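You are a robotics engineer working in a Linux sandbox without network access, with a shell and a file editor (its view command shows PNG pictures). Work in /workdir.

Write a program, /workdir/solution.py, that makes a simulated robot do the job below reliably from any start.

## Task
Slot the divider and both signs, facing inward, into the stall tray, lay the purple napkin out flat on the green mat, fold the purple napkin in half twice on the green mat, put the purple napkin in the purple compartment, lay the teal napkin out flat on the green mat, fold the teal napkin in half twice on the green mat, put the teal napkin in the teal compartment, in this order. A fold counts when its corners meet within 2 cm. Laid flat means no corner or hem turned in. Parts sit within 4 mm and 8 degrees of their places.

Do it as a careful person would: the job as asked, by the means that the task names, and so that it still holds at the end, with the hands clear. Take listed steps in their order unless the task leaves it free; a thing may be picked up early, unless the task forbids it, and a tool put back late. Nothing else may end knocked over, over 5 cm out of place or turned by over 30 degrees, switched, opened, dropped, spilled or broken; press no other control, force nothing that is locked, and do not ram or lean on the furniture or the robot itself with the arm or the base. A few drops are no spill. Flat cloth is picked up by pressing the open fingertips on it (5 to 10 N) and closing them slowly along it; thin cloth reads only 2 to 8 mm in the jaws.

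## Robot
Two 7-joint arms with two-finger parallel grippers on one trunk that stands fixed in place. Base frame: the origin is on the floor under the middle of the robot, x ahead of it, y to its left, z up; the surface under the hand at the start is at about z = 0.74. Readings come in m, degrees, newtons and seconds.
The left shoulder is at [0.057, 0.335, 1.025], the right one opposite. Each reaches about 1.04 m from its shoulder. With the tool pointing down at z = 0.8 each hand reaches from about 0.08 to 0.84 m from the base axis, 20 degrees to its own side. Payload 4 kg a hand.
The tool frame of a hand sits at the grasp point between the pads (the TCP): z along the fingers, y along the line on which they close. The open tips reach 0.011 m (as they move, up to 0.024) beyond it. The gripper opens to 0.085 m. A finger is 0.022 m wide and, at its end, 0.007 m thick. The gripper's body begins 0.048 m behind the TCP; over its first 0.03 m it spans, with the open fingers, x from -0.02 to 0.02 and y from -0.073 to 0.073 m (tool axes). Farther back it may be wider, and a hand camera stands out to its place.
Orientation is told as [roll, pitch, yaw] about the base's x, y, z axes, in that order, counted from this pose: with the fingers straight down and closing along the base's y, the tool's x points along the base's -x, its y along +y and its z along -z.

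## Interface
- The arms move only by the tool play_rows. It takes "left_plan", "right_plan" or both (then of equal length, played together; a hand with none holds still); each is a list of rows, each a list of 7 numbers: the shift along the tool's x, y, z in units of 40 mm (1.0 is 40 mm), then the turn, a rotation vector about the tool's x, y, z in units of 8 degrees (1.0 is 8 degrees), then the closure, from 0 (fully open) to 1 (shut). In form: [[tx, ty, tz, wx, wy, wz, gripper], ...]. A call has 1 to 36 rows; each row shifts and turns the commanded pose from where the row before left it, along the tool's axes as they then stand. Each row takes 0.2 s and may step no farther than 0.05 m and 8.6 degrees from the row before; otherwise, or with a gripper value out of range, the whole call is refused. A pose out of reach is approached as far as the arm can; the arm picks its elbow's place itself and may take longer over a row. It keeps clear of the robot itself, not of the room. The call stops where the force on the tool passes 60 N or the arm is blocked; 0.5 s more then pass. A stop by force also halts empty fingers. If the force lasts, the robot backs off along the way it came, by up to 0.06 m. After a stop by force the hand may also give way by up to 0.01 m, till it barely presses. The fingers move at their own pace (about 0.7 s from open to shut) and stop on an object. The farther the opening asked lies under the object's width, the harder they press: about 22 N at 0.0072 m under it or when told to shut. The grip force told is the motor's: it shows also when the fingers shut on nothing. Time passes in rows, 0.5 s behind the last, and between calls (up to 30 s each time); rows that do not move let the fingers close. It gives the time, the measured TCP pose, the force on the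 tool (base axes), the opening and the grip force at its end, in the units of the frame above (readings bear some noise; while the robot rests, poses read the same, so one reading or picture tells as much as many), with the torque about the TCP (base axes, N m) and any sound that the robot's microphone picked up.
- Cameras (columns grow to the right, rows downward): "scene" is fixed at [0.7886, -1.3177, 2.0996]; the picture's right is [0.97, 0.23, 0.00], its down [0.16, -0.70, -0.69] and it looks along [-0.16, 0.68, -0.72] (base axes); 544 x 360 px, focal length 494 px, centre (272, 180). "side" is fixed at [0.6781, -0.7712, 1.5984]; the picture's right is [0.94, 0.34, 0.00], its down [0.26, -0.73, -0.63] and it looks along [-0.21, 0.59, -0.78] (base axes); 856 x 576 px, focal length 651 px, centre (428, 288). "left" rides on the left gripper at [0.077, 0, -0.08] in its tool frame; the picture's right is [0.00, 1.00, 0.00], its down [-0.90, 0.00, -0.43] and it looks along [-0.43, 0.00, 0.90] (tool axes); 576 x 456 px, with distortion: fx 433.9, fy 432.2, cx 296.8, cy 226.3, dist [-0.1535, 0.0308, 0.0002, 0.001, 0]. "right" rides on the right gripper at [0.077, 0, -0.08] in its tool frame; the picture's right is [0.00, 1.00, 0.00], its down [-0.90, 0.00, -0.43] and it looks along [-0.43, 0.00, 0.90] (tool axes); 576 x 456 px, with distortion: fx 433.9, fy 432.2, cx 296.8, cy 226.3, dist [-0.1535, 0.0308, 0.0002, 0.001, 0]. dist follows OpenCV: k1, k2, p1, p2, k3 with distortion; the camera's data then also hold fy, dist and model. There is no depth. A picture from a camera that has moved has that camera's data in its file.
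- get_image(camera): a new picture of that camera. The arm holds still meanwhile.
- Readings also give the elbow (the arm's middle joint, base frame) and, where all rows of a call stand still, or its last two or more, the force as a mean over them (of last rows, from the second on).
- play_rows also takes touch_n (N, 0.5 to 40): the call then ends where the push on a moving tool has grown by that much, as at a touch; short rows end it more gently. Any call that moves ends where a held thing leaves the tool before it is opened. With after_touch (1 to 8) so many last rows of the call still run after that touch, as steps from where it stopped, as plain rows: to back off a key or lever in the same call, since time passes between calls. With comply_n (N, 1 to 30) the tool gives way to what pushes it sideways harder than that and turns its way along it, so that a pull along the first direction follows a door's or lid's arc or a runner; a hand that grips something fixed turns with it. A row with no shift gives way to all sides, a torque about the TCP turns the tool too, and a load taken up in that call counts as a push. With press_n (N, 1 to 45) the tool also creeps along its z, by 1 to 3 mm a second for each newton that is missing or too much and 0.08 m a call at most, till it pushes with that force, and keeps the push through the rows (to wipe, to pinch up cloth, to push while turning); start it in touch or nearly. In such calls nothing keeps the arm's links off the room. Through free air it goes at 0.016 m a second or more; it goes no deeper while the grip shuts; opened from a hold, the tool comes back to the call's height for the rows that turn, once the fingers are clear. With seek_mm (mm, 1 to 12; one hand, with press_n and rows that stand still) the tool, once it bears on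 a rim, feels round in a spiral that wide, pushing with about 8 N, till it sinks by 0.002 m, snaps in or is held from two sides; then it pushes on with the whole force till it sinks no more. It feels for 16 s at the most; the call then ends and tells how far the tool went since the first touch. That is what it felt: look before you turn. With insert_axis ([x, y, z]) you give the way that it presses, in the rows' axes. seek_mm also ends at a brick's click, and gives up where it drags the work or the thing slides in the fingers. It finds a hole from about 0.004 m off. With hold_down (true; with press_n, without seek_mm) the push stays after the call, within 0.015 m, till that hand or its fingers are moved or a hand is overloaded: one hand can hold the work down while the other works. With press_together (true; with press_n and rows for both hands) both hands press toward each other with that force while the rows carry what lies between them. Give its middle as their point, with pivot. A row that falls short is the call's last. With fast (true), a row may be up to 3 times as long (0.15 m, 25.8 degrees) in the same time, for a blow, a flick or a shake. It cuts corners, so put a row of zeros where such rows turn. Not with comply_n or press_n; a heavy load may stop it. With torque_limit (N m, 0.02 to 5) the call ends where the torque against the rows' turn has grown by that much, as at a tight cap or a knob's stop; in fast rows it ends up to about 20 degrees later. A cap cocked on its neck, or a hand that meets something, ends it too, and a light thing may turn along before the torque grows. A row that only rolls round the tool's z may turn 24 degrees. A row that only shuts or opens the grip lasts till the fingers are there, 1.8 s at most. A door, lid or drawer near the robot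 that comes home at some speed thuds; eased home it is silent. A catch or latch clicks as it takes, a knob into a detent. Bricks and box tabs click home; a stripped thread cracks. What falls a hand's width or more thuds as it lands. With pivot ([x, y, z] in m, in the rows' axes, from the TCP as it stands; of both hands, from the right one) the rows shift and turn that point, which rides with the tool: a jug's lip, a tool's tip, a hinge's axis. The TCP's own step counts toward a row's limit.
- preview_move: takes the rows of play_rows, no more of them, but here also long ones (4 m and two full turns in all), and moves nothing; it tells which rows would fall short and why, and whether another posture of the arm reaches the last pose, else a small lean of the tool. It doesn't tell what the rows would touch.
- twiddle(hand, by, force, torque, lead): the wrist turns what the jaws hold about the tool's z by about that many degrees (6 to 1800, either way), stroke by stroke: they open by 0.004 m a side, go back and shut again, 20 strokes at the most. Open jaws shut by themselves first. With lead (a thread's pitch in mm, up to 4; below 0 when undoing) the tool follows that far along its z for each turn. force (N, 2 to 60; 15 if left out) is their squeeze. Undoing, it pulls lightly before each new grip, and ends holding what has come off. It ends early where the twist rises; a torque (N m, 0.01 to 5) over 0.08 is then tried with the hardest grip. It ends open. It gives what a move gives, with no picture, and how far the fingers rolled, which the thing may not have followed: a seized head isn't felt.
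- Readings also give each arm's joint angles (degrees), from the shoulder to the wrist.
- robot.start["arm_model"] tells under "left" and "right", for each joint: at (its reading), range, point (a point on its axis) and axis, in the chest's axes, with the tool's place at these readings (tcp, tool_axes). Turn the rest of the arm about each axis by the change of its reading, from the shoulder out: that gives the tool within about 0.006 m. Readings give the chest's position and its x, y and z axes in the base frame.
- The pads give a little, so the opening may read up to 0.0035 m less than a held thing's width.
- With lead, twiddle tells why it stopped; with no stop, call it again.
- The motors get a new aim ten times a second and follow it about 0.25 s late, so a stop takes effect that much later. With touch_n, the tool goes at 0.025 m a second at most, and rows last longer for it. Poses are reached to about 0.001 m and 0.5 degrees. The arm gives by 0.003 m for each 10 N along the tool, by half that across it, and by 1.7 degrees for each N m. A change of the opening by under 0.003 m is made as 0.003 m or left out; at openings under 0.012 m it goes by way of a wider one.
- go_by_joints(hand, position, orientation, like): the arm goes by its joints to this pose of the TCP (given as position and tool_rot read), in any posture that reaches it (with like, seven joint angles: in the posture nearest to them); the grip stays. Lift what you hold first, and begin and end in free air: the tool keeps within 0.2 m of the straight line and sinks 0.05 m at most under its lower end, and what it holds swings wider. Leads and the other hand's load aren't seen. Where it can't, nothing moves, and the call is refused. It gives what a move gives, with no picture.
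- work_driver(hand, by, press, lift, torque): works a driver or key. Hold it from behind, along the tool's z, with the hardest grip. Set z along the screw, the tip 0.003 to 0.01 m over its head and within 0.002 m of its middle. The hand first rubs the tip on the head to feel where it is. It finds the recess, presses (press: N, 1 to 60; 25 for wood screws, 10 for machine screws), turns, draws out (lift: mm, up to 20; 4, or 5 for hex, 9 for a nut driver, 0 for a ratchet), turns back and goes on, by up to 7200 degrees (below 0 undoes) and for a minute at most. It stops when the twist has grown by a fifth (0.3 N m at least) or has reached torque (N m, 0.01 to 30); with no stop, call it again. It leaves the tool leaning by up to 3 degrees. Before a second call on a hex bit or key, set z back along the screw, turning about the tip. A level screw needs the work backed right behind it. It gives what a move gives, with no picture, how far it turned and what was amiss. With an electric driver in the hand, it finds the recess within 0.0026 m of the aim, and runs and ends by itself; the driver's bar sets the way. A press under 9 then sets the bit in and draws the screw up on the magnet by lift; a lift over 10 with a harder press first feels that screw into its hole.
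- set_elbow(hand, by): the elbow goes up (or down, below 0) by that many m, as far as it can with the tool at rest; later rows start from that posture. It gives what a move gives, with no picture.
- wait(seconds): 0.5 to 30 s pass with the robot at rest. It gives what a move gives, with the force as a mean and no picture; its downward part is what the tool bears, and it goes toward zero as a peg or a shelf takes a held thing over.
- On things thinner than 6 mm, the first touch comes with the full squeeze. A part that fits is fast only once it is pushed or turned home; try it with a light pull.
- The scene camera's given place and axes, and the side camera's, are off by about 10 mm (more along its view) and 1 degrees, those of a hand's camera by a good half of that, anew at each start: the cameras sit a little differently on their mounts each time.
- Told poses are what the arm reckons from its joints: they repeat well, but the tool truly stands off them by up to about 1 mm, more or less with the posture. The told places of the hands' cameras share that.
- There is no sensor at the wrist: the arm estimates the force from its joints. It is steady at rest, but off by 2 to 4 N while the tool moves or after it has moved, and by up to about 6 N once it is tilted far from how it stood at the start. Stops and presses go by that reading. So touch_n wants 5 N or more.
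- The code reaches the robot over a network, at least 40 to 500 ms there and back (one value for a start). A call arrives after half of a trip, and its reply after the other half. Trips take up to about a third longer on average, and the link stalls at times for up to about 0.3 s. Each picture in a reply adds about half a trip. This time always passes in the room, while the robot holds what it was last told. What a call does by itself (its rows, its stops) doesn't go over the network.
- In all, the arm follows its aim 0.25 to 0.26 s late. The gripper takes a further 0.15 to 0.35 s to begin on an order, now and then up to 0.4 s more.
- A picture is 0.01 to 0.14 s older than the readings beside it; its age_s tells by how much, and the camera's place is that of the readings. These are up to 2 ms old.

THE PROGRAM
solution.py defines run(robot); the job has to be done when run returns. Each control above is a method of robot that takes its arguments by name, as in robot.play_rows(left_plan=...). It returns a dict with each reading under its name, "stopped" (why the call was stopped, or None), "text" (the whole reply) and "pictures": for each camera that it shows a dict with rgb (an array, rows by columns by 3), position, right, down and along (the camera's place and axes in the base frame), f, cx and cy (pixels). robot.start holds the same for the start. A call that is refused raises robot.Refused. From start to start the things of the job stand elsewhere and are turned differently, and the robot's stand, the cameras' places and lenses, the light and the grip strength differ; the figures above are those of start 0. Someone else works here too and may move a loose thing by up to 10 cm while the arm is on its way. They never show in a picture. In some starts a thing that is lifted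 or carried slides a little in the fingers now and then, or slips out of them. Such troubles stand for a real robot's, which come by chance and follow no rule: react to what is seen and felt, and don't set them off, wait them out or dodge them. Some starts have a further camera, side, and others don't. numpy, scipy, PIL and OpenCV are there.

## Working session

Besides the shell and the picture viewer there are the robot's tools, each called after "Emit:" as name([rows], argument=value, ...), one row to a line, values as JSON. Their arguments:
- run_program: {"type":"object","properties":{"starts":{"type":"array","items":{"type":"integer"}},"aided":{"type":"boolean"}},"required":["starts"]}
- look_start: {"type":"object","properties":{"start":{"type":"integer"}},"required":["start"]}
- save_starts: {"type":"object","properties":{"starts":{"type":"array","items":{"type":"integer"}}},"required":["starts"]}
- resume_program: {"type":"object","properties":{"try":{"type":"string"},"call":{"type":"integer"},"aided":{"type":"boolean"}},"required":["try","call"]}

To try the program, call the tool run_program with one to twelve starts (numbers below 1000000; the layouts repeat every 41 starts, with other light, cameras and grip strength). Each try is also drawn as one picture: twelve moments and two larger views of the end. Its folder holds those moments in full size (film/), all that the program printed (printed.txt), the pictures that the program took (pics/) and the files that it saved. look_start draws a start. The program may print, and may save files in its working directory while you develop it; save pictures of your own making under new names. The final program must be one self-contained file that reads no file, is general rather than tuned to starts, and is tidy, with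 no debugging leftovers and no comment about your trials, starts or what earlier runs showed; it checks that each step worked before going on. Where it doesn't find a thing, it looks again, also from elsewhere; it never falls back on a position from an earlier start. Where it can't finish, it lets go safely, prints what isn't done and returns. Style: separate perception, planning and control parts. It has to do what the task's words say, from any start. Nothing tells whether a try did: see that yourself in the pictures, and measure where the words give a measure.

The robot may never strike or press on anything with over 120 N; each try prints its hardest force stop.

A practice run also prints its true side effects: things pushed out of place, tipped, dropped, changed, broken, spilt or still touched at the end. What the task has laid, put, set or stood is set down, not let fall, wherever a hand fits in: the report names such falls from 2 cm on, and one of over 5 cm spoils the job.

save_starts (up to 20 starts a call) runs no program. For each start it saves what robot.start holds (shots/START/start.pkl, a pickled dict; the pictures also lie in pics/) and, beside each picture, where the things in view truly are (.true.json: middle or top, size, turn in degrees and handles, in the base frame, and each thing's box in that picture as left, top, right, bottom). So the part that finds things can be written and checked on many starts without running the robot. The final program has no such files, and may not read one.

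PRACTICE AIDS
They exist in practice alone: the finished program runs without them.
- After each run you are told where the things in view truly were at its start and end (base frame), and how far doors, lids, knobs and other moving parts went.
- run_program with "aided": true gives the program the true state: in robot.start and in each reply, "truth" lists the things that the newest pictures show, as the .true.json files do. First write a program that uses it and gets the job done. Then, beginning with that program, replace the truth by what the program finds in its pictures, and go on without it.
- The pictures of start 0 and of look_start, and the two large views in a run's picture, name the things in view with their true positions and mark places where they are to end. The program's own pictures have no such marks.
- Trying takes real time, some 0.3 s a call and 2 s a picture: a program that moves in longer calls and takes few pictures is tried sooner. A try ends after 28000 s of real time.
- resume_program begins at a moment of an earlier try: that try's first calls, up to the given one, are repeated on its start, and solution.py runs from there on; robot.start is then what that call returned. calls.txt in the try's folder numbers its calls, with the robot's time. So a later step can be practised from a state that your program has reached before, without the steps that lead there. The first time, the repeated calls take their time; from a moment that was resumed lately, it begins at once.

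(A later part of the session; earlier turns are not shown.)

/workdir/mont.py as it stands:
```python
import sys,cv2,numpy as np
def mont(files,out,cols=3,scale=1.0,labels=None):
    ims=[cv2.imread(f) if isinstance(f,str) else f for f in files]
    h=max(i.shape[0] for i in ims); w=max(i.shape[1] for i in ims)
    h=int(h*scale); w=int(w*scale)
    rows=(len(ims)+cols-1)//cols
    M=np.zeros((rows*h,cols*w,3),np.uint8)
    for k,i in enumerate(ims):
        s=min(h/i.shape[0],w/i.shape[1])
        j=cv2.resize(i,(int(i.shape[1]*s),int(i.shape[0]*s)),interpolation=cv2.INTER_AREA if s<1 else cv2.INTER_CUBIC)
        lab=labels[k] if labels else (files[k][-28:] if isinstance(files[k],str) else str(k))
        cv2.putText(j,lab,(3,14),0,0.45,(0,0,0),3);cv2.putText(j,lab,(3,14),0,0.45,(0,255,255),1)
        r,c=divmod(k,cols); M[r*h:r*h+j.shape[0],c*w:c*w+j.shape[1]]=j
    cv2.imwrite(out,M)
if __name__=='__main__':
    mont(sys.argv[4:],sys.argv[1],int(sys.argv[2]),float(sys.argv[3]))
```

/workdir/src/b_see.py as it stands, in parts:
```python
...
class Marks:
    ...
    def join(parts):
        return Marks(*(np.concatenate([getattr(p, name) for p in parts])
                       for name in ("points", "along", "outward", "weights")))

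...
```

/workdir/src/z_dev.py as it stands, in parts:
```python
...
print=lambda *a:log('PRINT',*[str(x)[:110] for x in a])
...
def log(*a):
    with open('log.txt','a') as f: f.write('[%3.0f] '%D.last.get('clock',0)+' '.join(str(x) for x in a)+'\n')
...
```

Emit:
run_program(starts=[14,16,17,19,20,21,22,23,24,25,26,39], aided=true)

```text
start 14: the program ran to its end; ended at 623 s after 267 calls; force stops 0; side effects: none; picture: runs/041_start14/film.png
truly, at the start (base frame, m): plywood divider middle [0.663, 0.003, 0.767], turned -86.0 degrees; stall sign middle [0.616, 0.047, 0.776], turned -86.0 degrees; stall sign middle [0.623, -0.048, 0.776], turned -86.0 degrees; purple napkin middle [0.37, 0.39, 0.74], its own corners [[0.23, 0.53, 0.74], [0.23, 0.25, 0.74], [0.51, 0.25, 0.74], [0.51, 0.53, 0.74]], 100% lying open; green mat top [0.4, 0.065, 0.74], turned -90.0 degrees; purple compartment top [0.331, -0.27, 0.745], turned -90.0 degrees; teal napkin middle [0.67, 0.39, 0.74], its own corners [[0.53, 0.53, 0.74], [0.53, 0.25, 0.74], [0.81, 0.25, 0.74], [0.81, 0.53, 0.74]], 100% lying open; teal compartment top [0.522, -0.27, 0.745], turned -90.0 degrees; stall tray middle [0.435, -0.27, 0.757], turned -90.0 degrees; sign block middle [0.641, 0.001, 0.75], turned -86.0 degrees
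truly, at the end (base frame, m): plywood divider middle [0.425, -0.268, 0.767], turned -90.0 degrees; stall sign middle [0.628, -0.22, 0.79], turned -90.0 degrees; stall sign middle [0.628, -0.316, 0.79], turned -90.0 degrees; purple napkin middle [0.34, -0.277, 0.749], its own corners [[0.276, -0.216, 0.746], [0.274, -0.221, 0.745], [0.275, -0.216, 0.746], [0.278, -0.215, 0.746]], 21% lying open; green mat top [0.4, 0.065, 0.74], turned -90.0 degrees; purple compartment top [0.33, -0.267, 0.745], turned -90.0 degrees; teal napkin middle [0.531, -0.279, 0.75], its own corners [[0.458, -0.226, 0.747], [0.465, -0.222, 0.745], [0.462, -0.22, 0.746], [0.465, -0.221, 0.746]], 22% lying open; teal compartment top [0.521, -0.268, 0.745], turned -90.0 degrees; stall tray middle [0.434, -0.268, 0.757], turned -90.0 degrees

start 16: the program ran to its end; ended at 608 s after 294 calls; force stops 0; side effects: none; picture: runs/041_start16/film.png
truly, at the start (base frame, m): plywood divider middle [0.712, -0.095, 0.767], turned -90.0 degrees; stall sign middle [0.668, -0.047, 0.776], turned -90.0 degrees; stall sign middle [0.668, -0.143, 0.776], turned -90.0 degrees; purple napkin middle [0.42, 0.29, 0.74], its own corners [[0.28, 0.43, 0.74], [0.28, 0.15, 0.74], [0.56, 0.15, 0.74], [0.56, 0.43, 0.74]], 100% lying open; green mat top [0.45, -0.035, 0.74], turned -90.0 degrees; purple compartment top [0.38, -0.37, 0.745], turned -90.0 degrees; teal napkin middle [0.72, 0.29, 0.74], its own corners [[0.58, 0.43, 0.74], [0.58, 0.15, 0.74], [0.86, 0.15, 0.74], [0.86, 0.43, 0.74]], 100% lying open; teal compartment top [0.571, -0.37, 0.745], turned -90.0 degrees; sign block middle [0.69, -0.095, 0.75], turned -90.0 degrees; stall tray middle [0.485, -0.37, 0.757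], turned -90.0 degrees
truly, at the end (base frame, m): plywood divider middle [0.468, -0.363, 0.767], turned -89.0 degrees; stall sign middle [0.67, -0.311, 0.79], turned -89.0 degrees; stall sign middle [0.672, -0.407, 0.79], turned -89.0 degrees; purple napkin middle [0.385, -0.371, 0.75], its own corners [[0.32, -0.317, 0.75], [0.323, -0.324, 0.745], [0.319, -0.314, 0.751], [0.318, -0.319, 0.748]], 19% lying open; green mat top [0.45, -0.035, 0.74], turned -90.0 degrees; purple compartment top [0.372, -0.364, 0.745], turned -89.0 degrees; teal napkin middle [0.571, -0.37, 0.751], its own corners [[0.499, -0.322, 0.755], [0.507, -0.32, 0.745], [0.504, -0.319, 0.746], [0.51, -0.32, 0.748]], 20% lying open; teal compartment top [0.563, -0.361, 0.745], turned -89.0 degrees; stall tray middle [0.477, -0.362, 0.757], turned -89.0 degrees

start 17: the program ran to its end; ended at 522 s after 270 calls; force stops 0; side effects: none; picture: runs/041_start17/film.png
truly, at the start (base frame, m): plywood divider middle [0.662, -0.124, 0.767], turned -103.0 degrees; stall sign middle [0.63, -0.068, 0.776], turned -103.0 degrees; stall sign middle [0.609, -0.161, 0.776], turned -103.0 degrees; purple napkin middle [0.37, 0.29, 0.74], its own corners [[0.23, 0.43, 0.74], [0.23, 0.15, 0.74], [0.51, 0.15, 0.74], [0.51, 0.43, 0.74]], 100% lying open; green mat top [0.4, -0.035, 0.74], turned -90.0 degrees; purple compartment top [0.33, -0.37, 0.745], turned -90.0 degrees; teal napkin middle [0.67, 0.29, 0.74], its own corners [[0.53, 0.43, 0.74], [0.53, 0.15, 0.74], [0.81, 0.15, 0.74], [0.81, 0.43, 0.74]], 100% lying open; teal compartment top [0.521, -0.37, 0.745], turned -90.0 degrees; sign block middle [0.641, -0.119, 0.75], turned -103.0 degrees; stall tray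 middle [0.435, -0.37, 0.757], turned -90.0 degrees
truly, at the end (base frame, m): plywood divider middle [0.427, -0.369, 0.767], turned -90.0 degrees; stall sign middle [0.63, -0.321, 0.79], turned -90.0 degrees; stall sign middle [0.63, -0.417, 0.79], turned -90.0 degrees; purple napkin middle [0.342, -0.378, 0.749], its own corners [[0.273, -0.323, 0.747], [0.27, -0.324, 0.745], [0.272, -0.32, 0.745], [0.271, -0.323, 0.746]], 22% lying open; green mat top [0.4, -0.035, 0.74], turned -90.0 degrees; purple compartment top [0.331, -0.368, 0.745], turned -90.0 degrees; teal napkin middle [0.531, -0.376, 0.751], its own corners [[0.472, -0.324, 0.751], [0.469, -0.324, 0.745], [0.468, -0.315, 0.752], [0.474, -0.32, 0.747]], 21% lying open; teal compartment top [0.522, -0.369, 0.745], turned -90.0 degrees; stall tray middle [0.436, -0.369, 0.757], turned -90.0 degrees

start 19: the program ran to its end; ended at 572 s after 285 calls; force stops 0; side effects: none; picture: runs/041_start19/film.png
truly, at the start (base frame, m): plywood divider middle [0.713, -0.063, 0.767], turned -90.0 degrees; stall sign middle [0.669, -0.014, 0.776], turned -90.0 degrees; stall sign middle [0.668, -0.11, 0.776], turned -90.0 degrees; purple napkin middle [0.42, 0.34, 0.74], its own corners [[0.28, 0.48, 0.74], [0.28, 0.2, 0.74], [0.56, 0.2, 0.74], [0.56, 0.48, 0.74]], 100% lying open; green mat top [0.45, 0.015, 0.74], turned -90.0 degrees; purple compartment top [0.38, -0.32, 0.745], turned -90.0 degrees; teal napkin middle [0.72, 0.34, 0.74], its own corners [[0.58, 0.48, 0.74], [0.58, 0.2, 0.74], [0.86, 0.2, 0.74], [0.86, 0.48, 0.74]], 100% lying open; teal compartment top [0.571, -0.32, 0.745], turned -90.0 degrees; stall tray middle [0.485, -0.32, 0.757], turned -90.0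 degrees; sign block middle [0.691, -0.063, 0.75], turned -90.0 degrees
truly, at the end (base frame, m): plywood divider middle [0.477, -0.319, 0.767], turned -90.0 degrees; stall sign middle [0.68, -0.271, 0.79], turned -90.0 degrees; stall sign middle [0.68, -0.367, 0.79], turned -90.0 degrees; purple napkin middle [0.391, -0.326, 0.752], its own corners [[0.325, -0.276, 0.762], [0.332, -0.269, 0.745], [0.33, -0.267, 0.751], [0.335, -0.269, 0.75]], 20% lying open; green mat top [0.45, 0.015, 0.74], turned -90.0 degrees; purple compartment top [0.381, -0.318, 0.745], turned -90.0 degrees; teal napkin middle [0.575, -0.326, 0.751], its own corners [[0.514, -0.274, 0.748], [0.518, -0.277, 0.748], [0.517, -0.27, 0.753], [0.516, -0.274, 0.752]], 20% lying open; teal compartment top [0.572, -0.319, 0.745], turned -90.0 degrees; stall tray middle [0.485, -0.319, 0.757], turned -90.0 degrees

start 20: the program ran to its end; ended at 580 s after 306 calls; force stops 0; side effects: none; picture: runs/041_start20/film.png
truly, at the start (base frame, m): plywood divider middle [0.708, -0.056, 0.767], turned -84.0 degrees; stall sign middle [0.659, -0.013, 0.776], turned -84.0 degrees; stall sign middle [0.67, -0.108, 0.776], turned -84.0 degrees; purple napkin middle [0.42, 0.34, 0.74], its own corners [[0.28, 0.48, 0.74], [0.28, 0.2, 0.74], [0.56, 0.2, 0.74], [0.56, 0.48, 0.74]], 100% lying open; green mat top [0.45, 0.015, 0.74], turned -90.0 degrees; purple compartment top [0.381, -0.32, 0.745], turned -90.0 degrees; teal napkin middle [0.72, 0.34, 0.74], its own corners [[0.58, 0.48, 0.74], [0.58, 0.2, 0.74], [0.86, 0.2, 0.74], [0.86, 0.48, 0.74]], 100% lying open; teal compartment top [0.572, -0.32, 0.745], turned -90.0 degrees; stall tray middle [0.485, -0.32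, 0.757], turned -90.0 degrees
truly, at the end (base frame, m): plywood divider middle [0.476, -0.318, 0.767], turned -90.0 degrees; stall sign middle [0.679, -0.27, 0.79], turned -90.0 degrees; stall sign middle [0.679, -0.366, 0.79], turned -90.0 degrees; purple napkin middle [0.386, -0.324, 0.751], its own corners [[0.314, -0.287, 0.748], [0.324, -0.277, 0.745], [0.312, -0.28, 0.747], [0.315, -0.282, 0.75]], 21% lying open; green mat top [0.45, 0.015, 0.74], turned -90.0 degrees; purple compartment top [0.38, -0.317, 0.745], turned -90.0 degrees; teal napkin middle [0.577, -0.326, 0.751], its own corners [[0.505, -0.289, 0.75], [0.517, -0.282, 0.745], [0.509, -0.281, 0.753], [0.507, -0.285, 0.752]], 20% lying open; teal compartment top [0.571, -0.318, 0.745], turned -90.0 degrees; stall tray middle [0.485, -0.318, 0.757], turned -90.0 degrees

start 21: the program ran to its end; ended at 568 s after 283 calls; force stops 0; side effects: none; picture: runs/041_start21/film.png
truly, at the start (base frame, m): plywood divider middle [0.712, -0.062, 0.767], turned -90.0 degrees; stall sign middle [0.668, -0.014, 0.776], turned -90.0 degrees; stall sign middle [0.668, -0.11, 0.776], turned -90.0 degrees; purple napkin middle [0.42, 0.34, 0.74], its own corners [[0.28, 0.48, 0.74], [0.28, 0.2, 0.74], [0.56, 0.2, 0.74], [0.56, 0.48, 0.74]], 100% lying open; green mat top [0.45, 0.015, 0.74], turned -90.0 degrees; purple compartment top [0.38, -0.32, 0.745], turned -90.0 degrees; teal napkin middle [0.72, 0.34, 0.74], its own corners [[0.58, 0.48, 0.74], [0.58, 0.2, 0.74], [0.86, 0.2, 0.74], [0.86, 0.48, 0.74]], 100% lying open; teal compartment top [0.571, -0.32, 0.745], turned -90.0 degrees; sign block middle [0.69, -0.062, 0.75], turned -90.0 degrees; stall tray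 middle [0.485, -0.32, 0.757], turned -90.0 degrees
truly, at the end (base frame, m): plywood divider middle [0.475, -0.319, 0.767], turned -90.0 degrees; stall sign middle [0.679, -0.272, 0.79], turned -90.0 degrees; stall sign middle [0.679, -0.367, 0.79], turned -90.0 degrees; purple napkin middle [0.388, -0.327, 0.751], its own corners [[0.324, -0.28, 0.745], [0.329, -0.282, 0.745], [0.322, -0.272, 0.754], [0.324, -0.281, 0.745]], 21% lying open; green mat top [0.45, 0.015, 0.74], turned -90.0 degrees; purple compartment top [0.38, -0.319, 0.745], turned -90.0 degrees; teal napkin middle [0.581, -0.324, 0.752], its own corners [[0.521, -0.267, 0.75], [0.525, -0.271, 0.745], [0.52, -0.263, 0.749], [0.525, -0.267, 0.748]], 20% lying open; teal compartment top [0.571, -0.319, 0.745], turned -90.0 degrees; stall tray middle [0.485, -0.319, 0.757], turned -90.0 degrees

start 22: the program ran to its end; ended at 539 s after 291 calls; force stops 0; side effects: none; picture: runs/041_start22/film.png
truly, at the start (base frame, m): plywood divider middle [0.715, -0.147, 0.767], turned -87.0 degrees; stall sign middle [0.669, -0.101, 0.776], turned -87.0 degrees; stall sign middle [0.673, -0.197, 0.776], turned -87.0 degrees; purple napkin middle [0.433, 0.24, 0.74], its own corners [[0.294, 0.381, 0.74], [0.292, 0.101, 0.74], [0.572, 0.099, 0.74], [0.574, 0.379, 0.74]], 100% lying open; green mat top [0.45, -0.085, 0.74], turned -90.0 degrees; purple compartment top [0.38, -0.42, 0.745], turned -90.0 degrees; teal napkin middle [0.72, 0.24, 0.74], its own corners [[0.58, 0.38, 0.74], [0.58, 0.1, 0.74], [0.86, 0.1, 0.74], [0.86, 0.38, 0.74]], 100% lying open; teal compartment top [0.571, -0.42, 0.745], turned -90.0 degrees; stall tray middle [0.485, -0.42, 0.757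], turned -90.0 degrees
truly, at the end (base frame, m): plywood divider middle [0.475, -0.418, 0.767], turned -90.0 degrees; stall sign middle [0.678, -0.369, 0.79], turned -90.0 degrees; stall sign middle [0.678, -0.465, 0.79], turned -90.0 degrees; purple napkin middle [0.39, -0.426, 0.752], its own corners [[0.327, -0.375, 0.753], [0.329, -0.379, 0.747], [0.324, -0.373, 0.752], [0.331, -0.374, 0.747]], 21% lying open; green mat top [0.45, -0.085, 0.74], turned -90.0 degrees; purple compartment top [0.379, -0.417, 0.745], turned -90.0 degrees; teal napkin middle [0.573, -0.419, 0.751], its own corners [[0.503, -0.374, 0.747], [0.514, -0.368, 0.745], [0.506, -0.366, 0.752], [0.508, -0.37, 0.75]], 20% lying open; teal compartment top [0.57, -0.417, 0.745], turned -90.0 degrees; stall tray middle [0.484, -0.417, 0.757], turned -90.0 degrees

start 23: the program ran to its end; ended at 508 s after 274 calls; force stops 0; side effects: none; picture: runs/041_start23/film.png
truly, at the start (base frame, m): plywood divider middle [0.662, -0.045, 0.767], turned -90.0 degrees; stall sign middle [0.618, 0.003, 0.776], turned -90.0 degrees; stall sign middle [0.618, -0.093, 0.776], turned -90.0 degrees; purple napkin middle [0.382, 0.347, 0.74], its own corners [[0.245, 0.49, 0.74], [0.239, 0.21, 0.74], [0.519, 0.204, 0.74], [0.525, 0.484, 0.74]], 100% lying open; green mat top [0.4, 0.015, 0.74], turned -90.0 degrees; purple compartment top [0.33, -0.32, 0.745], turned -90.0 degrees; teal napkin middle [0.67, 0.34, 0.74], its own corners [[0.53, 0.48, 0.74], [0.53, 0.2, 0.74], [0.81, 0.2, 0.74], [0.81, 0.48, 0.74]], 100% lying open; teal compartment top [0.521, -0.32, 0.745], turned -90.0 degrees; sign block middle [0.64, -0.045, 0.75], turned -90.0 degrees; stall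 tray middle [0.435, -0.32, 0.757], turned -90.0 degrees
truly, at the end (base frame, m): plywood divider middle [0.425, -0.318, 0.767], turned -90.0 degrees; stall sign middle [0.628, -0.27, 0.79], turned -90.0 degrees; stall sign middle [0.627, -0.366, 0.79], turned -90.0 degrees; purple napkin middle [0.337, -0.325, 0.751], its own corners [[0.274, -0.276, 0.746], [0.278, -0.273, 0.745], [0.274, -0.263, 0.746], [0.279, -0.27, 0.748]], 21% lying open; green mat top [0.4, 0.015, 0.74], turned -90.0 degrees; purple compartment top [0.329, -0.317, 0.745], turned -90.0 degrees; teal napkin middle [0.527, -0.326, 0.751], its own corners [[0.456, -0.278, 0.749], [0.465, -0.276, 0.745], [0.463, -0.27, 0.752], [0.459, -0.278, 0.749]], 20% lying open; teal compartment top [0.52, -0.317, 0.745], turned -90.0 degrees; stall tray middle [0.434, -0.317, 0.757], turned -90.0 degrees

start 24: the program ran to its end; ended at 555 s after 288 calls; force stops 0; side effects: none; picture: runs/041_start24/film.png
truly, at the start (base frame, m): plywood divider middle [0.664, -0.108, 0.767], turned -95.0 degrees; stall sign middle [0.624, -0.057, 0.776], turned -95.0 degrees; stall sign middle [0.616, -0.153, 0.776], turned -95.0 degrees; purple napkin middle [0.37, 0.29, 0.74], its own corners [[0.23, 0.43, 0.74], [0.23, 0.15, 0.74], [0.51, 0.15, 0.74], [0.51, 0.43, 0.74]], 100% lying open; green mat top [0.4, -0.035, 0.74], turned -90.0 degrees; purple compartment top [0.33, -0.37, 0.745], turned -90.0 degrees; teal napkin middle [0.67, 0.29, 0.74], its own corners [[0.53, 0.43, 0.74], [0.53, 0.15, 0.74], [0.81, 0.15, 0.74], [0.81, 0.43, 0.74]], 100% lying open; teal compartment top [0.521, -0.37, 0.745], turned -90.0 degrees; sign block middle [0.642, -0.107, 0.75],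 turned -95.0 degrees; stall tray middle [0.435, -0.37, 0.757], turned -90.0 degrees
truly, at the end (base frame, m): plywood divider middle [0.426, -0.368, 0.767], turned -90.0 degrees; stall sign middle [0.629, -0.32, 0.79], turned -90.0 degrees; stall sign middle [0.629, -0.416, 0.79], turned -90.0 degrees; purple napkin middle [0.342, -0.378, 0.752], its own corners [[0.278, -0.333, 0.747], [0.295, -0.346, 0.745], [0.277, -0.33, 0.749], [0.283, -0.33, 0.747]], 20% lying open; green mat top [0.4, -0.035, 0.74], turned -90.0 degrees; purple compartment top [0.33, -0.367, 0.745], turned -90.0 degrees; teal napkin middle [0.532, -0.377, 0.75], its own corners [[0.464, -0.324, 0.752], [0.474, -0.328, 0.746], [0.465, -0.32, 0.755], [0.469, -0.321, 0.756]], 22% lying open; teal compartment top [0.521, -0.368, 0.745], turned -90.0 degrees; stall tray middle [0.435, -0.367, 0.757], turned -90.0 degrees

start 25: the program ran to its end; ended at 579 s after 282 calls; force stops 0; side effects: none; picture: runs/041_start25/film.png
truly, at the start (base frame, m): plywood divider middle [0.659, -0.101, 0.767], turned -97.0 degrees; stall sign middle [0.622, -0.048, 0.776], turned -97.0 degrees; stall sign middle [0.61, -0.143, 0.776], turned -97.0 degrees; purple napkin middle [0.36, 0.292, 0.74], its own corners [[0.219, 0.432, 0.74], [0.22, 0.152, 0.74], [0.5, 0.153, 0.74], [0.499, 0.433, 0.74]], 100% lying open; green mat top [0.4, -0.035, 0.74], turned -90.0 degrees; purple compartment top [0.331, -0.37, 0.745], turned -90.0 degrees; teal napkin middle [0.67, 0.29, 0.74], its own corners [[0.53, 0.43, 0.74], [0.53, 0.15, 0.74], [0.81, 0.15, 0.74], [0.81, 0.43, 0.74]], 100% lying open; teal compartment top [0.522, -0.37, 0.745], turned -90.0 degrees; sign block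 middle [0.638, -0.098, 0.75], turned -97.0 degrees; stall tray middle [0.435, -0.37, 0.757], turned -90.0 degrees
truly, at the end (base frame, m): plywood divider middle [0.424, -0.367, 0.767], turned -90.0 degrees; stall sign middle [0.626, -0.317, 0.79], turned -90.0 degrees; stall sign middle [0.627, -0.412, 0.79], turned -90.0 degrees; purple napkin middle [0.329, -0.373, 0.751], its own corners [[0.269, -0.328, 0.747], [0.266, -0.326, 0.745], [0.267, -0.323, 0.746], [0.267, -0.325, 0.746]], 19% lying open; green mat top [0.4, -0.035, 0.74], turned -90.0 degrees; purple compartment top [0.328, -0.366, 0.745], turned -90.0 degrees; teal napkin middle [0.528, -0.377, 0.749], its own corners [[0.46, -0.32, 0.749], [0.464, -0.321, 0.747], [0.456, -0.322, 0.748], [0.458, -0.319, 0.748]], 20% lying open; teal compartment top [0.519, -0.365, 0.745], turned -90.0 degrees; stall tray middle [0.433, -0.366, 0.757], turned -90.0 degrees

start 26: the program ran to its end; ended at 575 s after 285 calls; force stops 0; side effects: none; picture: runs/041_start26/film.png
truly, at the start (base frame, m): plywood divider middle [0.71, -0.046, 0.767], turned -89.0 degrees; stall sign middle [0.665, 0.001, 0.776], turned -89.0 degrees; stall sign middle [0.666, -0.095, 0.776], turned -89.0 degrees; purple napkin middle [0.42, 0.34, 0.74], its own corners [[0.28, 0.48, 0.74], [0.28, 0.2, 0.74], [0.56, 0.2, 0.74], [0.56, 0.48, 0.74]], 100% lying open; green mat top [0.45, 0.015, 0.74], turned -90.0 degrees; purple compartment top [0.381, -0.32, 0.745], turned -90.0 degrees; teal napkin middle [0.72, 0.34, 0.74], its own corners [[0.58, 0.48, 0.74], [0.58, 0.2, 0.74], [0.86, 0.2, 0.74], [0.86, 0.48, 0.74]], 100% lying open; teal compartment top [0.572, -0.32, 0.745], turned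 -90.0 degrees; stall tray middle [0.485, -0.32, 0.757], turned -90.0 degrees
truly, at the end (base frame, m): plywood divider middle [0.477, -0.317, 0.767], turned -90.0 degrees; stall sign middle [0.68, -0.27, 0.79], turned -90.0 degrees; stall sign middle [0.679, -0.365, 0.79], turned -90.0 degrees; purple napkin middle [0.388, -0.326, 0.751], its own corners [[0.32, -0.277, 0.757], [0.327, -0.281, 0.745], [0.324, -0.264, 0.755], [0.327, -0.271, 0.753]], 21% lying open; green mat top [0.45, 0.015, 0.74], turned -90.0 degrees; purple compartment top [0.381, -0.317, 0.745], turned -90.0 degrees; teal napkin middle [0.577, -0.324, 0.75], its own corners [[0.51, -0.278, 0.752], [0.52, -0.277, 0.748], [0.514, -0.272, 0.745], [0.521, -0.282, 0.756]], 20% lying open; teal compartment top [0.572, -0.318, 0.745], turned -90.0 degrees; stall tray middle [0.485, -0.317, 0.757], turned -90.0 degrees

start 39: the program ran to its end; ended at 575 s after 292 calls; force stops 0; side effects: none; picture: runs/041_start39/film.png
truly, at the start (base frame, m): plywood divider middle [0.662, -0.095, 0.767], turned -90.0 degrees; stall sign middle [0.618, -0.047, 0.776], turned -90.0 degrees; stall sign middle [0.618, -0.143, 0.776], turned -90.0 degrees; purple napkin middle [0.37, 0.29, 0.74], its own corners [[0.23, 0.43, 0.74], [0.23, 0.15, 0.74], [0.51, 0.15, 0.74], [0.51, 0.43, 0.74]], 100% lying open; green mat top [0.4, -0.035, 0.74], turned -90.0 degrees; purple compartment top [0.331, -0.37, 0.745], turned -90.0 degrees; teal napkin middle [0.67, 0.29, 0.74], its own corners [[0.53, 0.43, 0.74], [0.53, 0.15, 0.74], [0.81, 0.15, 0.74], [0.81, 0.43, 0.74]], 100% lying open; teal compartment top [0.522, -0.37, 0.745], turned -90.0 degrees; sign block middle [0.64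, -0.095, 0.75], turned -90.0 degrees; stall tray middle [0.435, -0.37, 0.757], turned -90.0 degrees
truly, at the end (base frame, m): plywood divider middle [0.425, -0.368, 0.767], turned -90.0 degrees; stall sign middle [0.628, -0.32, 0.79], turned -90.0 degrees; stall sign middle [0.628, -0.415, 0.79], turned -90.0 degrees; purple napkin middle [0.331, -0.376, 0.752], its own corners [[0.264, -0.331, 0.745], [0.269, -0.321, 0.745], [0.267, -0.322, 0.745], [0.274, -0.323, 0.746]], 20% lying open; green mat top [0.4, -0.035, 0.74], turned -90.0 degrees; purple compartment top [0.329, -0.368, 0.745], turned -90.0 degrees; teal napkin middle [0.525, -0.37, 0.75], its own corners [[0.456, -0.331, 0.745], [0.462, -0.321, 0.746], [0.461, -0.311, 0.747], [0.461, -0.319, 0.749]], 22% lying open; teal compartment top [0.52, -0.368, 0.745], turned -90.0 degrees; stall tray middle [0.434, -0.368, 0.757], turned -90.0 degrees
```

```bash
cd /workdir; python cl.py 041; for s in 14 16 17 19 20 21 22 23 24 25 26 39; do echo $s $(grep "PRINT" runs/041_start$s/log.txt | sed 's/.*PRINT//' | cut -c1-60 | tr '\n' '|') $(grep "lower to" runs/041_start$s/log.txt | sed 's/.*lower to \([0-9]*\) short \([-0-9.]*\).*/\1:\2/' | tr '\n' ' '); done
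```

```text
 s14p w2.2,2.2 F1 5 | w2.5 G9[5] | w2.2 G7[3]
 s14t w2.2,2.2 F1 3 | w2.2 G6[7] | w2.2 G8[7]
 s16p w1.9,1.7 F1 4 | w1.9 G14[16] >60 G12[10] | w1.9 G15[16] >60 G12[5]
 s16t w1.9,1.9 F1 5 | w1.9 G9[12] | w1.9 G15[13] >60 G13[4]
 s17p w1.5,2.1 F1 4 | w2.1 G4[5] | w2.1 G4[6]
 s17t w2.1,2.1 F1 4 | w2.1 G12[12] | w1.5 G21[21](-5,-10,6)(2,1,5)(-4,2,6)(6,7,6) >60 G11[11]
 s19p w1.9,1.9 F1 4 | w2.3 G9[10] | w1.9 G20[20] >60 G20[3]
 s19t w1.9,1.9 F1 5 | w1.9 G7[4] | w1.9 G18[13] >57 G9[19] >60 !stop 280 stopped in row 1 (right hand): the held thing left  G8[0]
 s20p w2.0,3.6 F1 1 | w2.0 G20[21] >60 G10[6] | w2.0 G18[17] >38 G17[16] >36 G14[11]
 s20t w1.5,1.5 F1 5 | w2.4 G19[20] >60 G10[10] | w2.0 G24[25](-10,-14,5)(6,0,5)(0,7,8)(3,5,8) >51 G22[23](-11,-10,7)(8,1,5)(2,7,6)(1,1,8) >50 G14[15]
 s21p w1.6,1.6 F1 2 | w2.3 G19[21] >60 G12[11] | w2.0 G15[18] !stop 200 stopped in row 3 (right hand): the held thing left  >53 G14[10]
 s21t w3.2,4.0 F1 2 | w2.3 G17[11] | w2.0 G29[28](-11,-11,6)(6,2,5)(-5,1,5)(11,6,6) >60 G10[9]
 s22p w1.7,2.0 F1 1 | w2.5 G18[14] >60 G10[6] | w2.0 G12[16] >60 G10[9]
 s22t w2.0,1.7 F1 3 | w2.0 G7[7] | w2.0 G28[27](-12,-16,5)(6,0,5)(2,7,6)(3,7,6) >47 G20[19] >49 G12[7]
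 s23p w1.5,1.5 F1 1 | w1.9 G13[12] | w1.5 G19[12] >60 G13[9]
 s23t w1.5,1.5 F1 3 | w1.9 G9[10] | w1.9 G21[22](-6,-9,7)(6,4,5)(3,9,6)(-3,-4,6) >60 G11[9]
 s24p w1.5,2.9 F1 1 | w2.1 G19[19] >60 G11[7] | w2.1 G24[17](-5,-4,6)(13,-7,5)(-8,2,9)(0,8,6) >60 G25[8](-5,2,8)(11,-12,5)(-6,4,9)(0,4,6)
 s24t w1.5,2.9 F1 1 | w2.1 G14[13] | w2.1 G19[15] >60 G15[5]
 s25p w1.6,2.3 F1 4 | w2.3 G15[9] | w2.0 G25[19](-8,-13,6)(6,6,5)(0,4,5)(0,2,6) >51 G16[21] >60 G5[9]
 s25t w2.0,2.0 F1 6 | w2.0 G7[6] | w2.0 G8[6]
 s26p w1.5,1.9 F1 4 | w1.9 G5[6] | w1.9 G14[15] >60 G19[14]
 s26t w1.5,1.5 F1 3 | w2.2 G14[7] | w1.9 G23[13](-8,-8,6)(10,5,5)(-1,2,5)(0,2,6) >52 G17[20] >60 G16[5]
 s39p w1.5,1.5 F1 1 | w2.1 G10[10] | w2.1 G20[16] !stop 199 stopped in row 10 (right hand): the held thing left >46 G12[12]
 s39t w2.1,1.5 F1 2 | w2.1 G21[20](-4,-6,1)(-3,-1,0)(-3,1,1)(11,7,1) >60 G6[7] | w2.1 G27[28](-1,-17,5)(1,1,6)(-2,9,9)(2,6,7) >55 G20[12]
14 772:-0.4 763:0.2 735:10.1 764:10.6 754:6.1 764:9.8 754:5.9
16 772:-0.2 763:1.5 735:10.3 764:10.1 754:19.8 764:10.4 754:6.0
17 772:0.4 763:1.7 735:10.4 764:10.2 754:6.1 764:10.6 754:6.2
19 772:0.1 763:1.0 735:11.1 764:10.8 754:6.3 764:10.7 754:5.8
20 772:-0.7 763:0.8 735:10.0 764:10.1 754:6.1 764:10.8 754:6.2
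21 772:-0.7 763:1.5 735:10.0 764:9.1 754:6.0 764:12.8 754:5.8
22 772:-0.0 763:0.5 735:10.5 764:9.6 754:6.1 764:9.6 754:6.1
23 772:-0.1 763:0.8 735:11.1 764:10.9 754:6.0 764:10.1 754:6.2
24 772:-0.1 763:0.3 735:10.8 764:10.3 754:6.1 764:10.7 754:5.9
25 772:0.1 763:0.7 735:10.6 764:14.7 754:6.0 764:10.7 754:6.2
26 772:0.1 763:0.9 735:10.6 764:10.4 754:5.8 764:10.1 754:5.9
39 772:-0.3 763:1.8 735:10.1 764:9.9 754:6.2 764:13.7 754:6.1
```

```bash
cd /workdir && f=""; for x in 24:p 19:p 26:p 39:t; do s=${x%:*}; c=${x#*:}; if [ $c = p ]; then n=$(sed -n '/FOLD_TWICE purple/,/PUT_AWAY purple/p' runs/041_start$s/log.txt | grep LOOK | awk '{print $4}' | sed 's/^0*//'); else n=$(sed -n '/FOLD_TWICE teal/,/PUT_AWAY teal/p' runs/041_start$s/log.txt | grep LOOK | awk '{print $4}'); fi; for k in $n; do f="$f $(ls runs/041_start$s/$k*.png)"; done; done; echo $f | wc -w; python mont.py v/m.png 3 0.8 $f; sed -n '/FOLD_TWICE purple/,/PUT_AWAY purple/p' runs/041_start19/log.txt | cut -c1-150
```

```text
12
[325] FOLD_TWICE purple 
[329]    fit_tray 177_ri [ 0.8 -0.1 -0.1] 
[333]   LOOK mat 179 (-1,-4,1) (0,0,0) (0,4,0) (2,1,1) top 24 open 0.25 GAP 9 seen 9
[342]    pinch [0.0019]
[357]   LOOK tray 190 (-6,-10,6) (-1,-1,5) (0,6,6) (7,5,6) top 31 open 0.23 GAP 20 seen 20
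[373]    nudge 60 z5.2
[379]   LOOK tray 198 (-5,-5,22) (2,1,5) (0,3,11) (4,1,10) top 30 open 0.20 GAP 20 seen 3
[379] PUT_AWAY purple 
```

View /workdir/v/m.png

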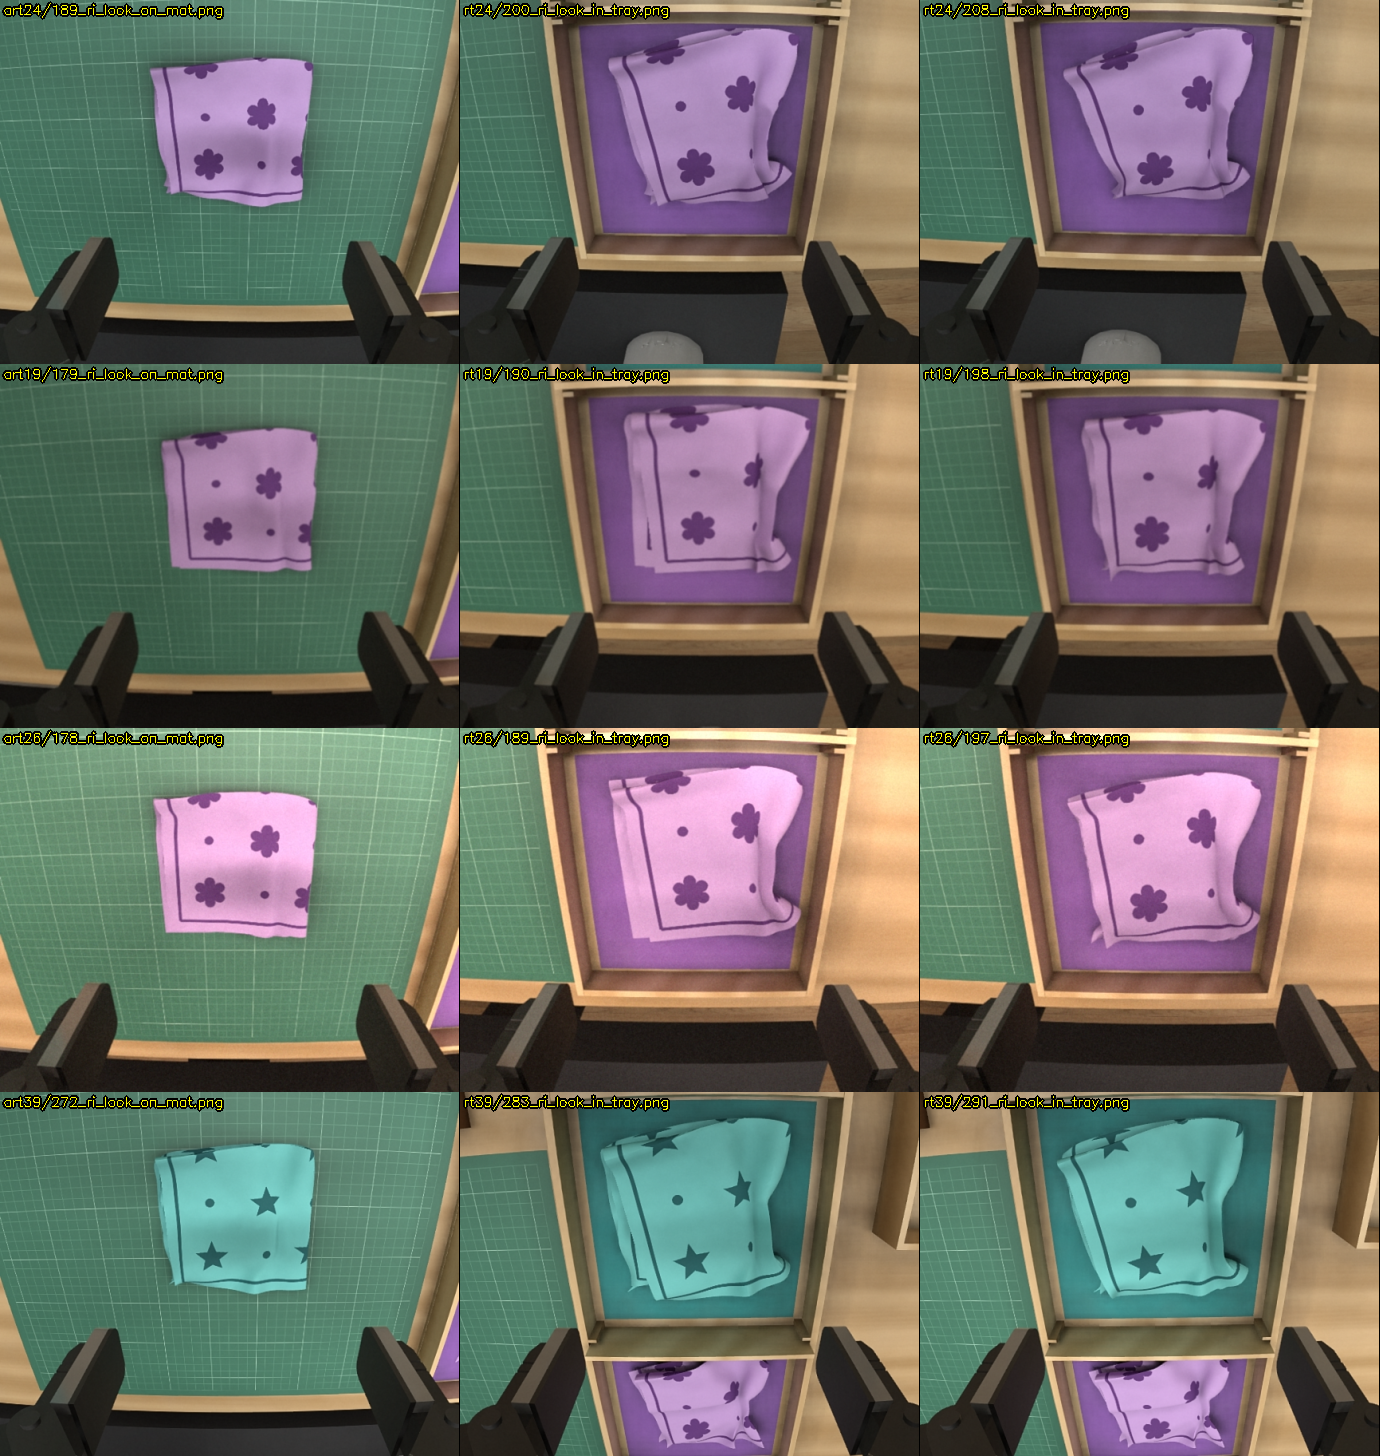

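```bash
cd /workdir && cat > st2.py <<'EOF'
import glob,re,sys,numpy as np
np.set_printoptions(suppress=True,precision=0,linewidth=200)
rows=[]
for n in sys.argv[1:]:
  for r in sorted(glob.glob(f'runs/{n}_*')):
    cur=None
    for l in open(r+'/log.txt'):
        l=re.sub(r'^\[ *\d+\] +','',l)
        if l.startswith('FOLD_ONCE'): cur={'mat':[],'tray':[],'n':r[5:]+l[10]}
        elif l.startswith('LOOK') and cur is not None:
            c=np.array([[int(v) for v in x.split(',')] for x in re.findall(r'\(([-\d,]+)\)',l)],float)
            if len(c)==4: cur[l.split()[1]].append(c)
        elif l.startswith('PUT_AWAY') and cur:
            if cur['mat'] and cur['tray']: rows.append(cur)
            cur=None
def gap(c,k=3): return np.linalg.norm(c[:,None,:k]-c[None,:,:k],axis=2).max()
def show(name,cs):
    cs=np.array([c for c in cs if gap(c)<50]); g=np.array([gap(c) for c in cs]); g2=np.array([gap(c,2) for c in cs])
    print('%-9s n%d'%(name,len(cs)),'mean',' '.join('(%.0f,%.0f,%.0f)'%tuple(m) for m in cs.mean(0)),'sd',' '.join('(%.0f,%.0f,%.0f)'%tuple(m) for m in cs.std(0)),'gap',np.percentile(g,[50,75,90,100]),'2d',np.percentile(g2,[50,75,90,100]))
show('F2',[r['mat'][0] for r in rows]); show('F2 final',[r['mat'][-1] for r in rows]); show('stow',[r['tray'][0] for r in rows]); show('end',[r['tray'][-1] for r in rows])
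show('delta',[r['tray'][0]-r['mat'][-1] for r in rows])
J=[(a,b) for r in rows for a,b in zip(r['tray'],r['tray'][1:])]
show('jog from',[a for a,b in J]); show('jog to',[b for a,b in J])
print(sorted(round(gap(r['tray'][-1])) for r in rows))
EOF
python st2.py 034 039 041
```

```text
F2        n69 mean (-4,-3,2) (2,-1,0) (1,3,1) (1,1,1) sd (3,2,1) (3,2,0) (3,2,0) (3,3,0) gap [11. 15. 18. 22.] 2d [11. 15. 18. 22.]
F2 final  n69 mean (-2,-2,3) (2,-1,0) (-1,3,2) (1,1,2) sd (2,2,3) (3,2,1) (2,2,3) (2,2,3) gap [ 9. 11. 13. 21.] 2d [ 9. 10. 12. 16.]
stow      n67 mean (-5,-6,8) (4,0,6) (-1,4,7) (2,1,7) sd (3,4,3) (3,3,2) (3,3,3) (3,3,3) gap [15. 20. 24. 43.] 2d [14. 19. 24. 43.]
end       n68 mean (-3,-2,10) (3,-2,6) (-2,4,9) (2,0,10) sd (2,3,5) (3,4,2) (3,3,3) (2,2,4) gap [12. 15. 19. 35.] 2d [10. 13. 17. 30.]
delta     n67 mean (-3,-4,5) (2,1,5) (-0,1,5) (1,1,5) sd (3,4,2) (2,2,1) (2,2,2) (2,2,2) gap [ 9. 12. 18. 33.] 2d [ 8. 12. 17. 33.]
jog from  n59 mean (-6,-7,7) (4,0,5) (-1,5,7) (2,2,7) sd (4,4,3) (4,4,1) (3,3,2) (4,4,3) gap [18. 22. 25. 43.] 2d [18. 22. 25. 43.]
jog to    n60 mean (-4,-3,10) (3,-2,6) (-1,5,9) (2,0,10) sd (4,4,5) (3,4,1) (3,3,3) (3,3,4) gap [14. 19. 23. 35.] 2d [12. 17. 23. 30.]
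[4, 5, 7, 7, 7, 8, 8, 8, 8, 8, 8, 8, 9, 9, 9, 9, 9, 9, 9, 9, 9, 10, 10, 10, 10, 10, 11, 11, 11, 11, 11, 11, 12, 12, 12, 12, 13, 13, 13, 13, 13, 13, 13, 13, 13, 14, 14, 14, 14, 14, 15, 15, 16, 16, 16, 17, 17, 17, 18, 18, 19, 19, 19, 20, 21, 24, 25, 35, 101]
```

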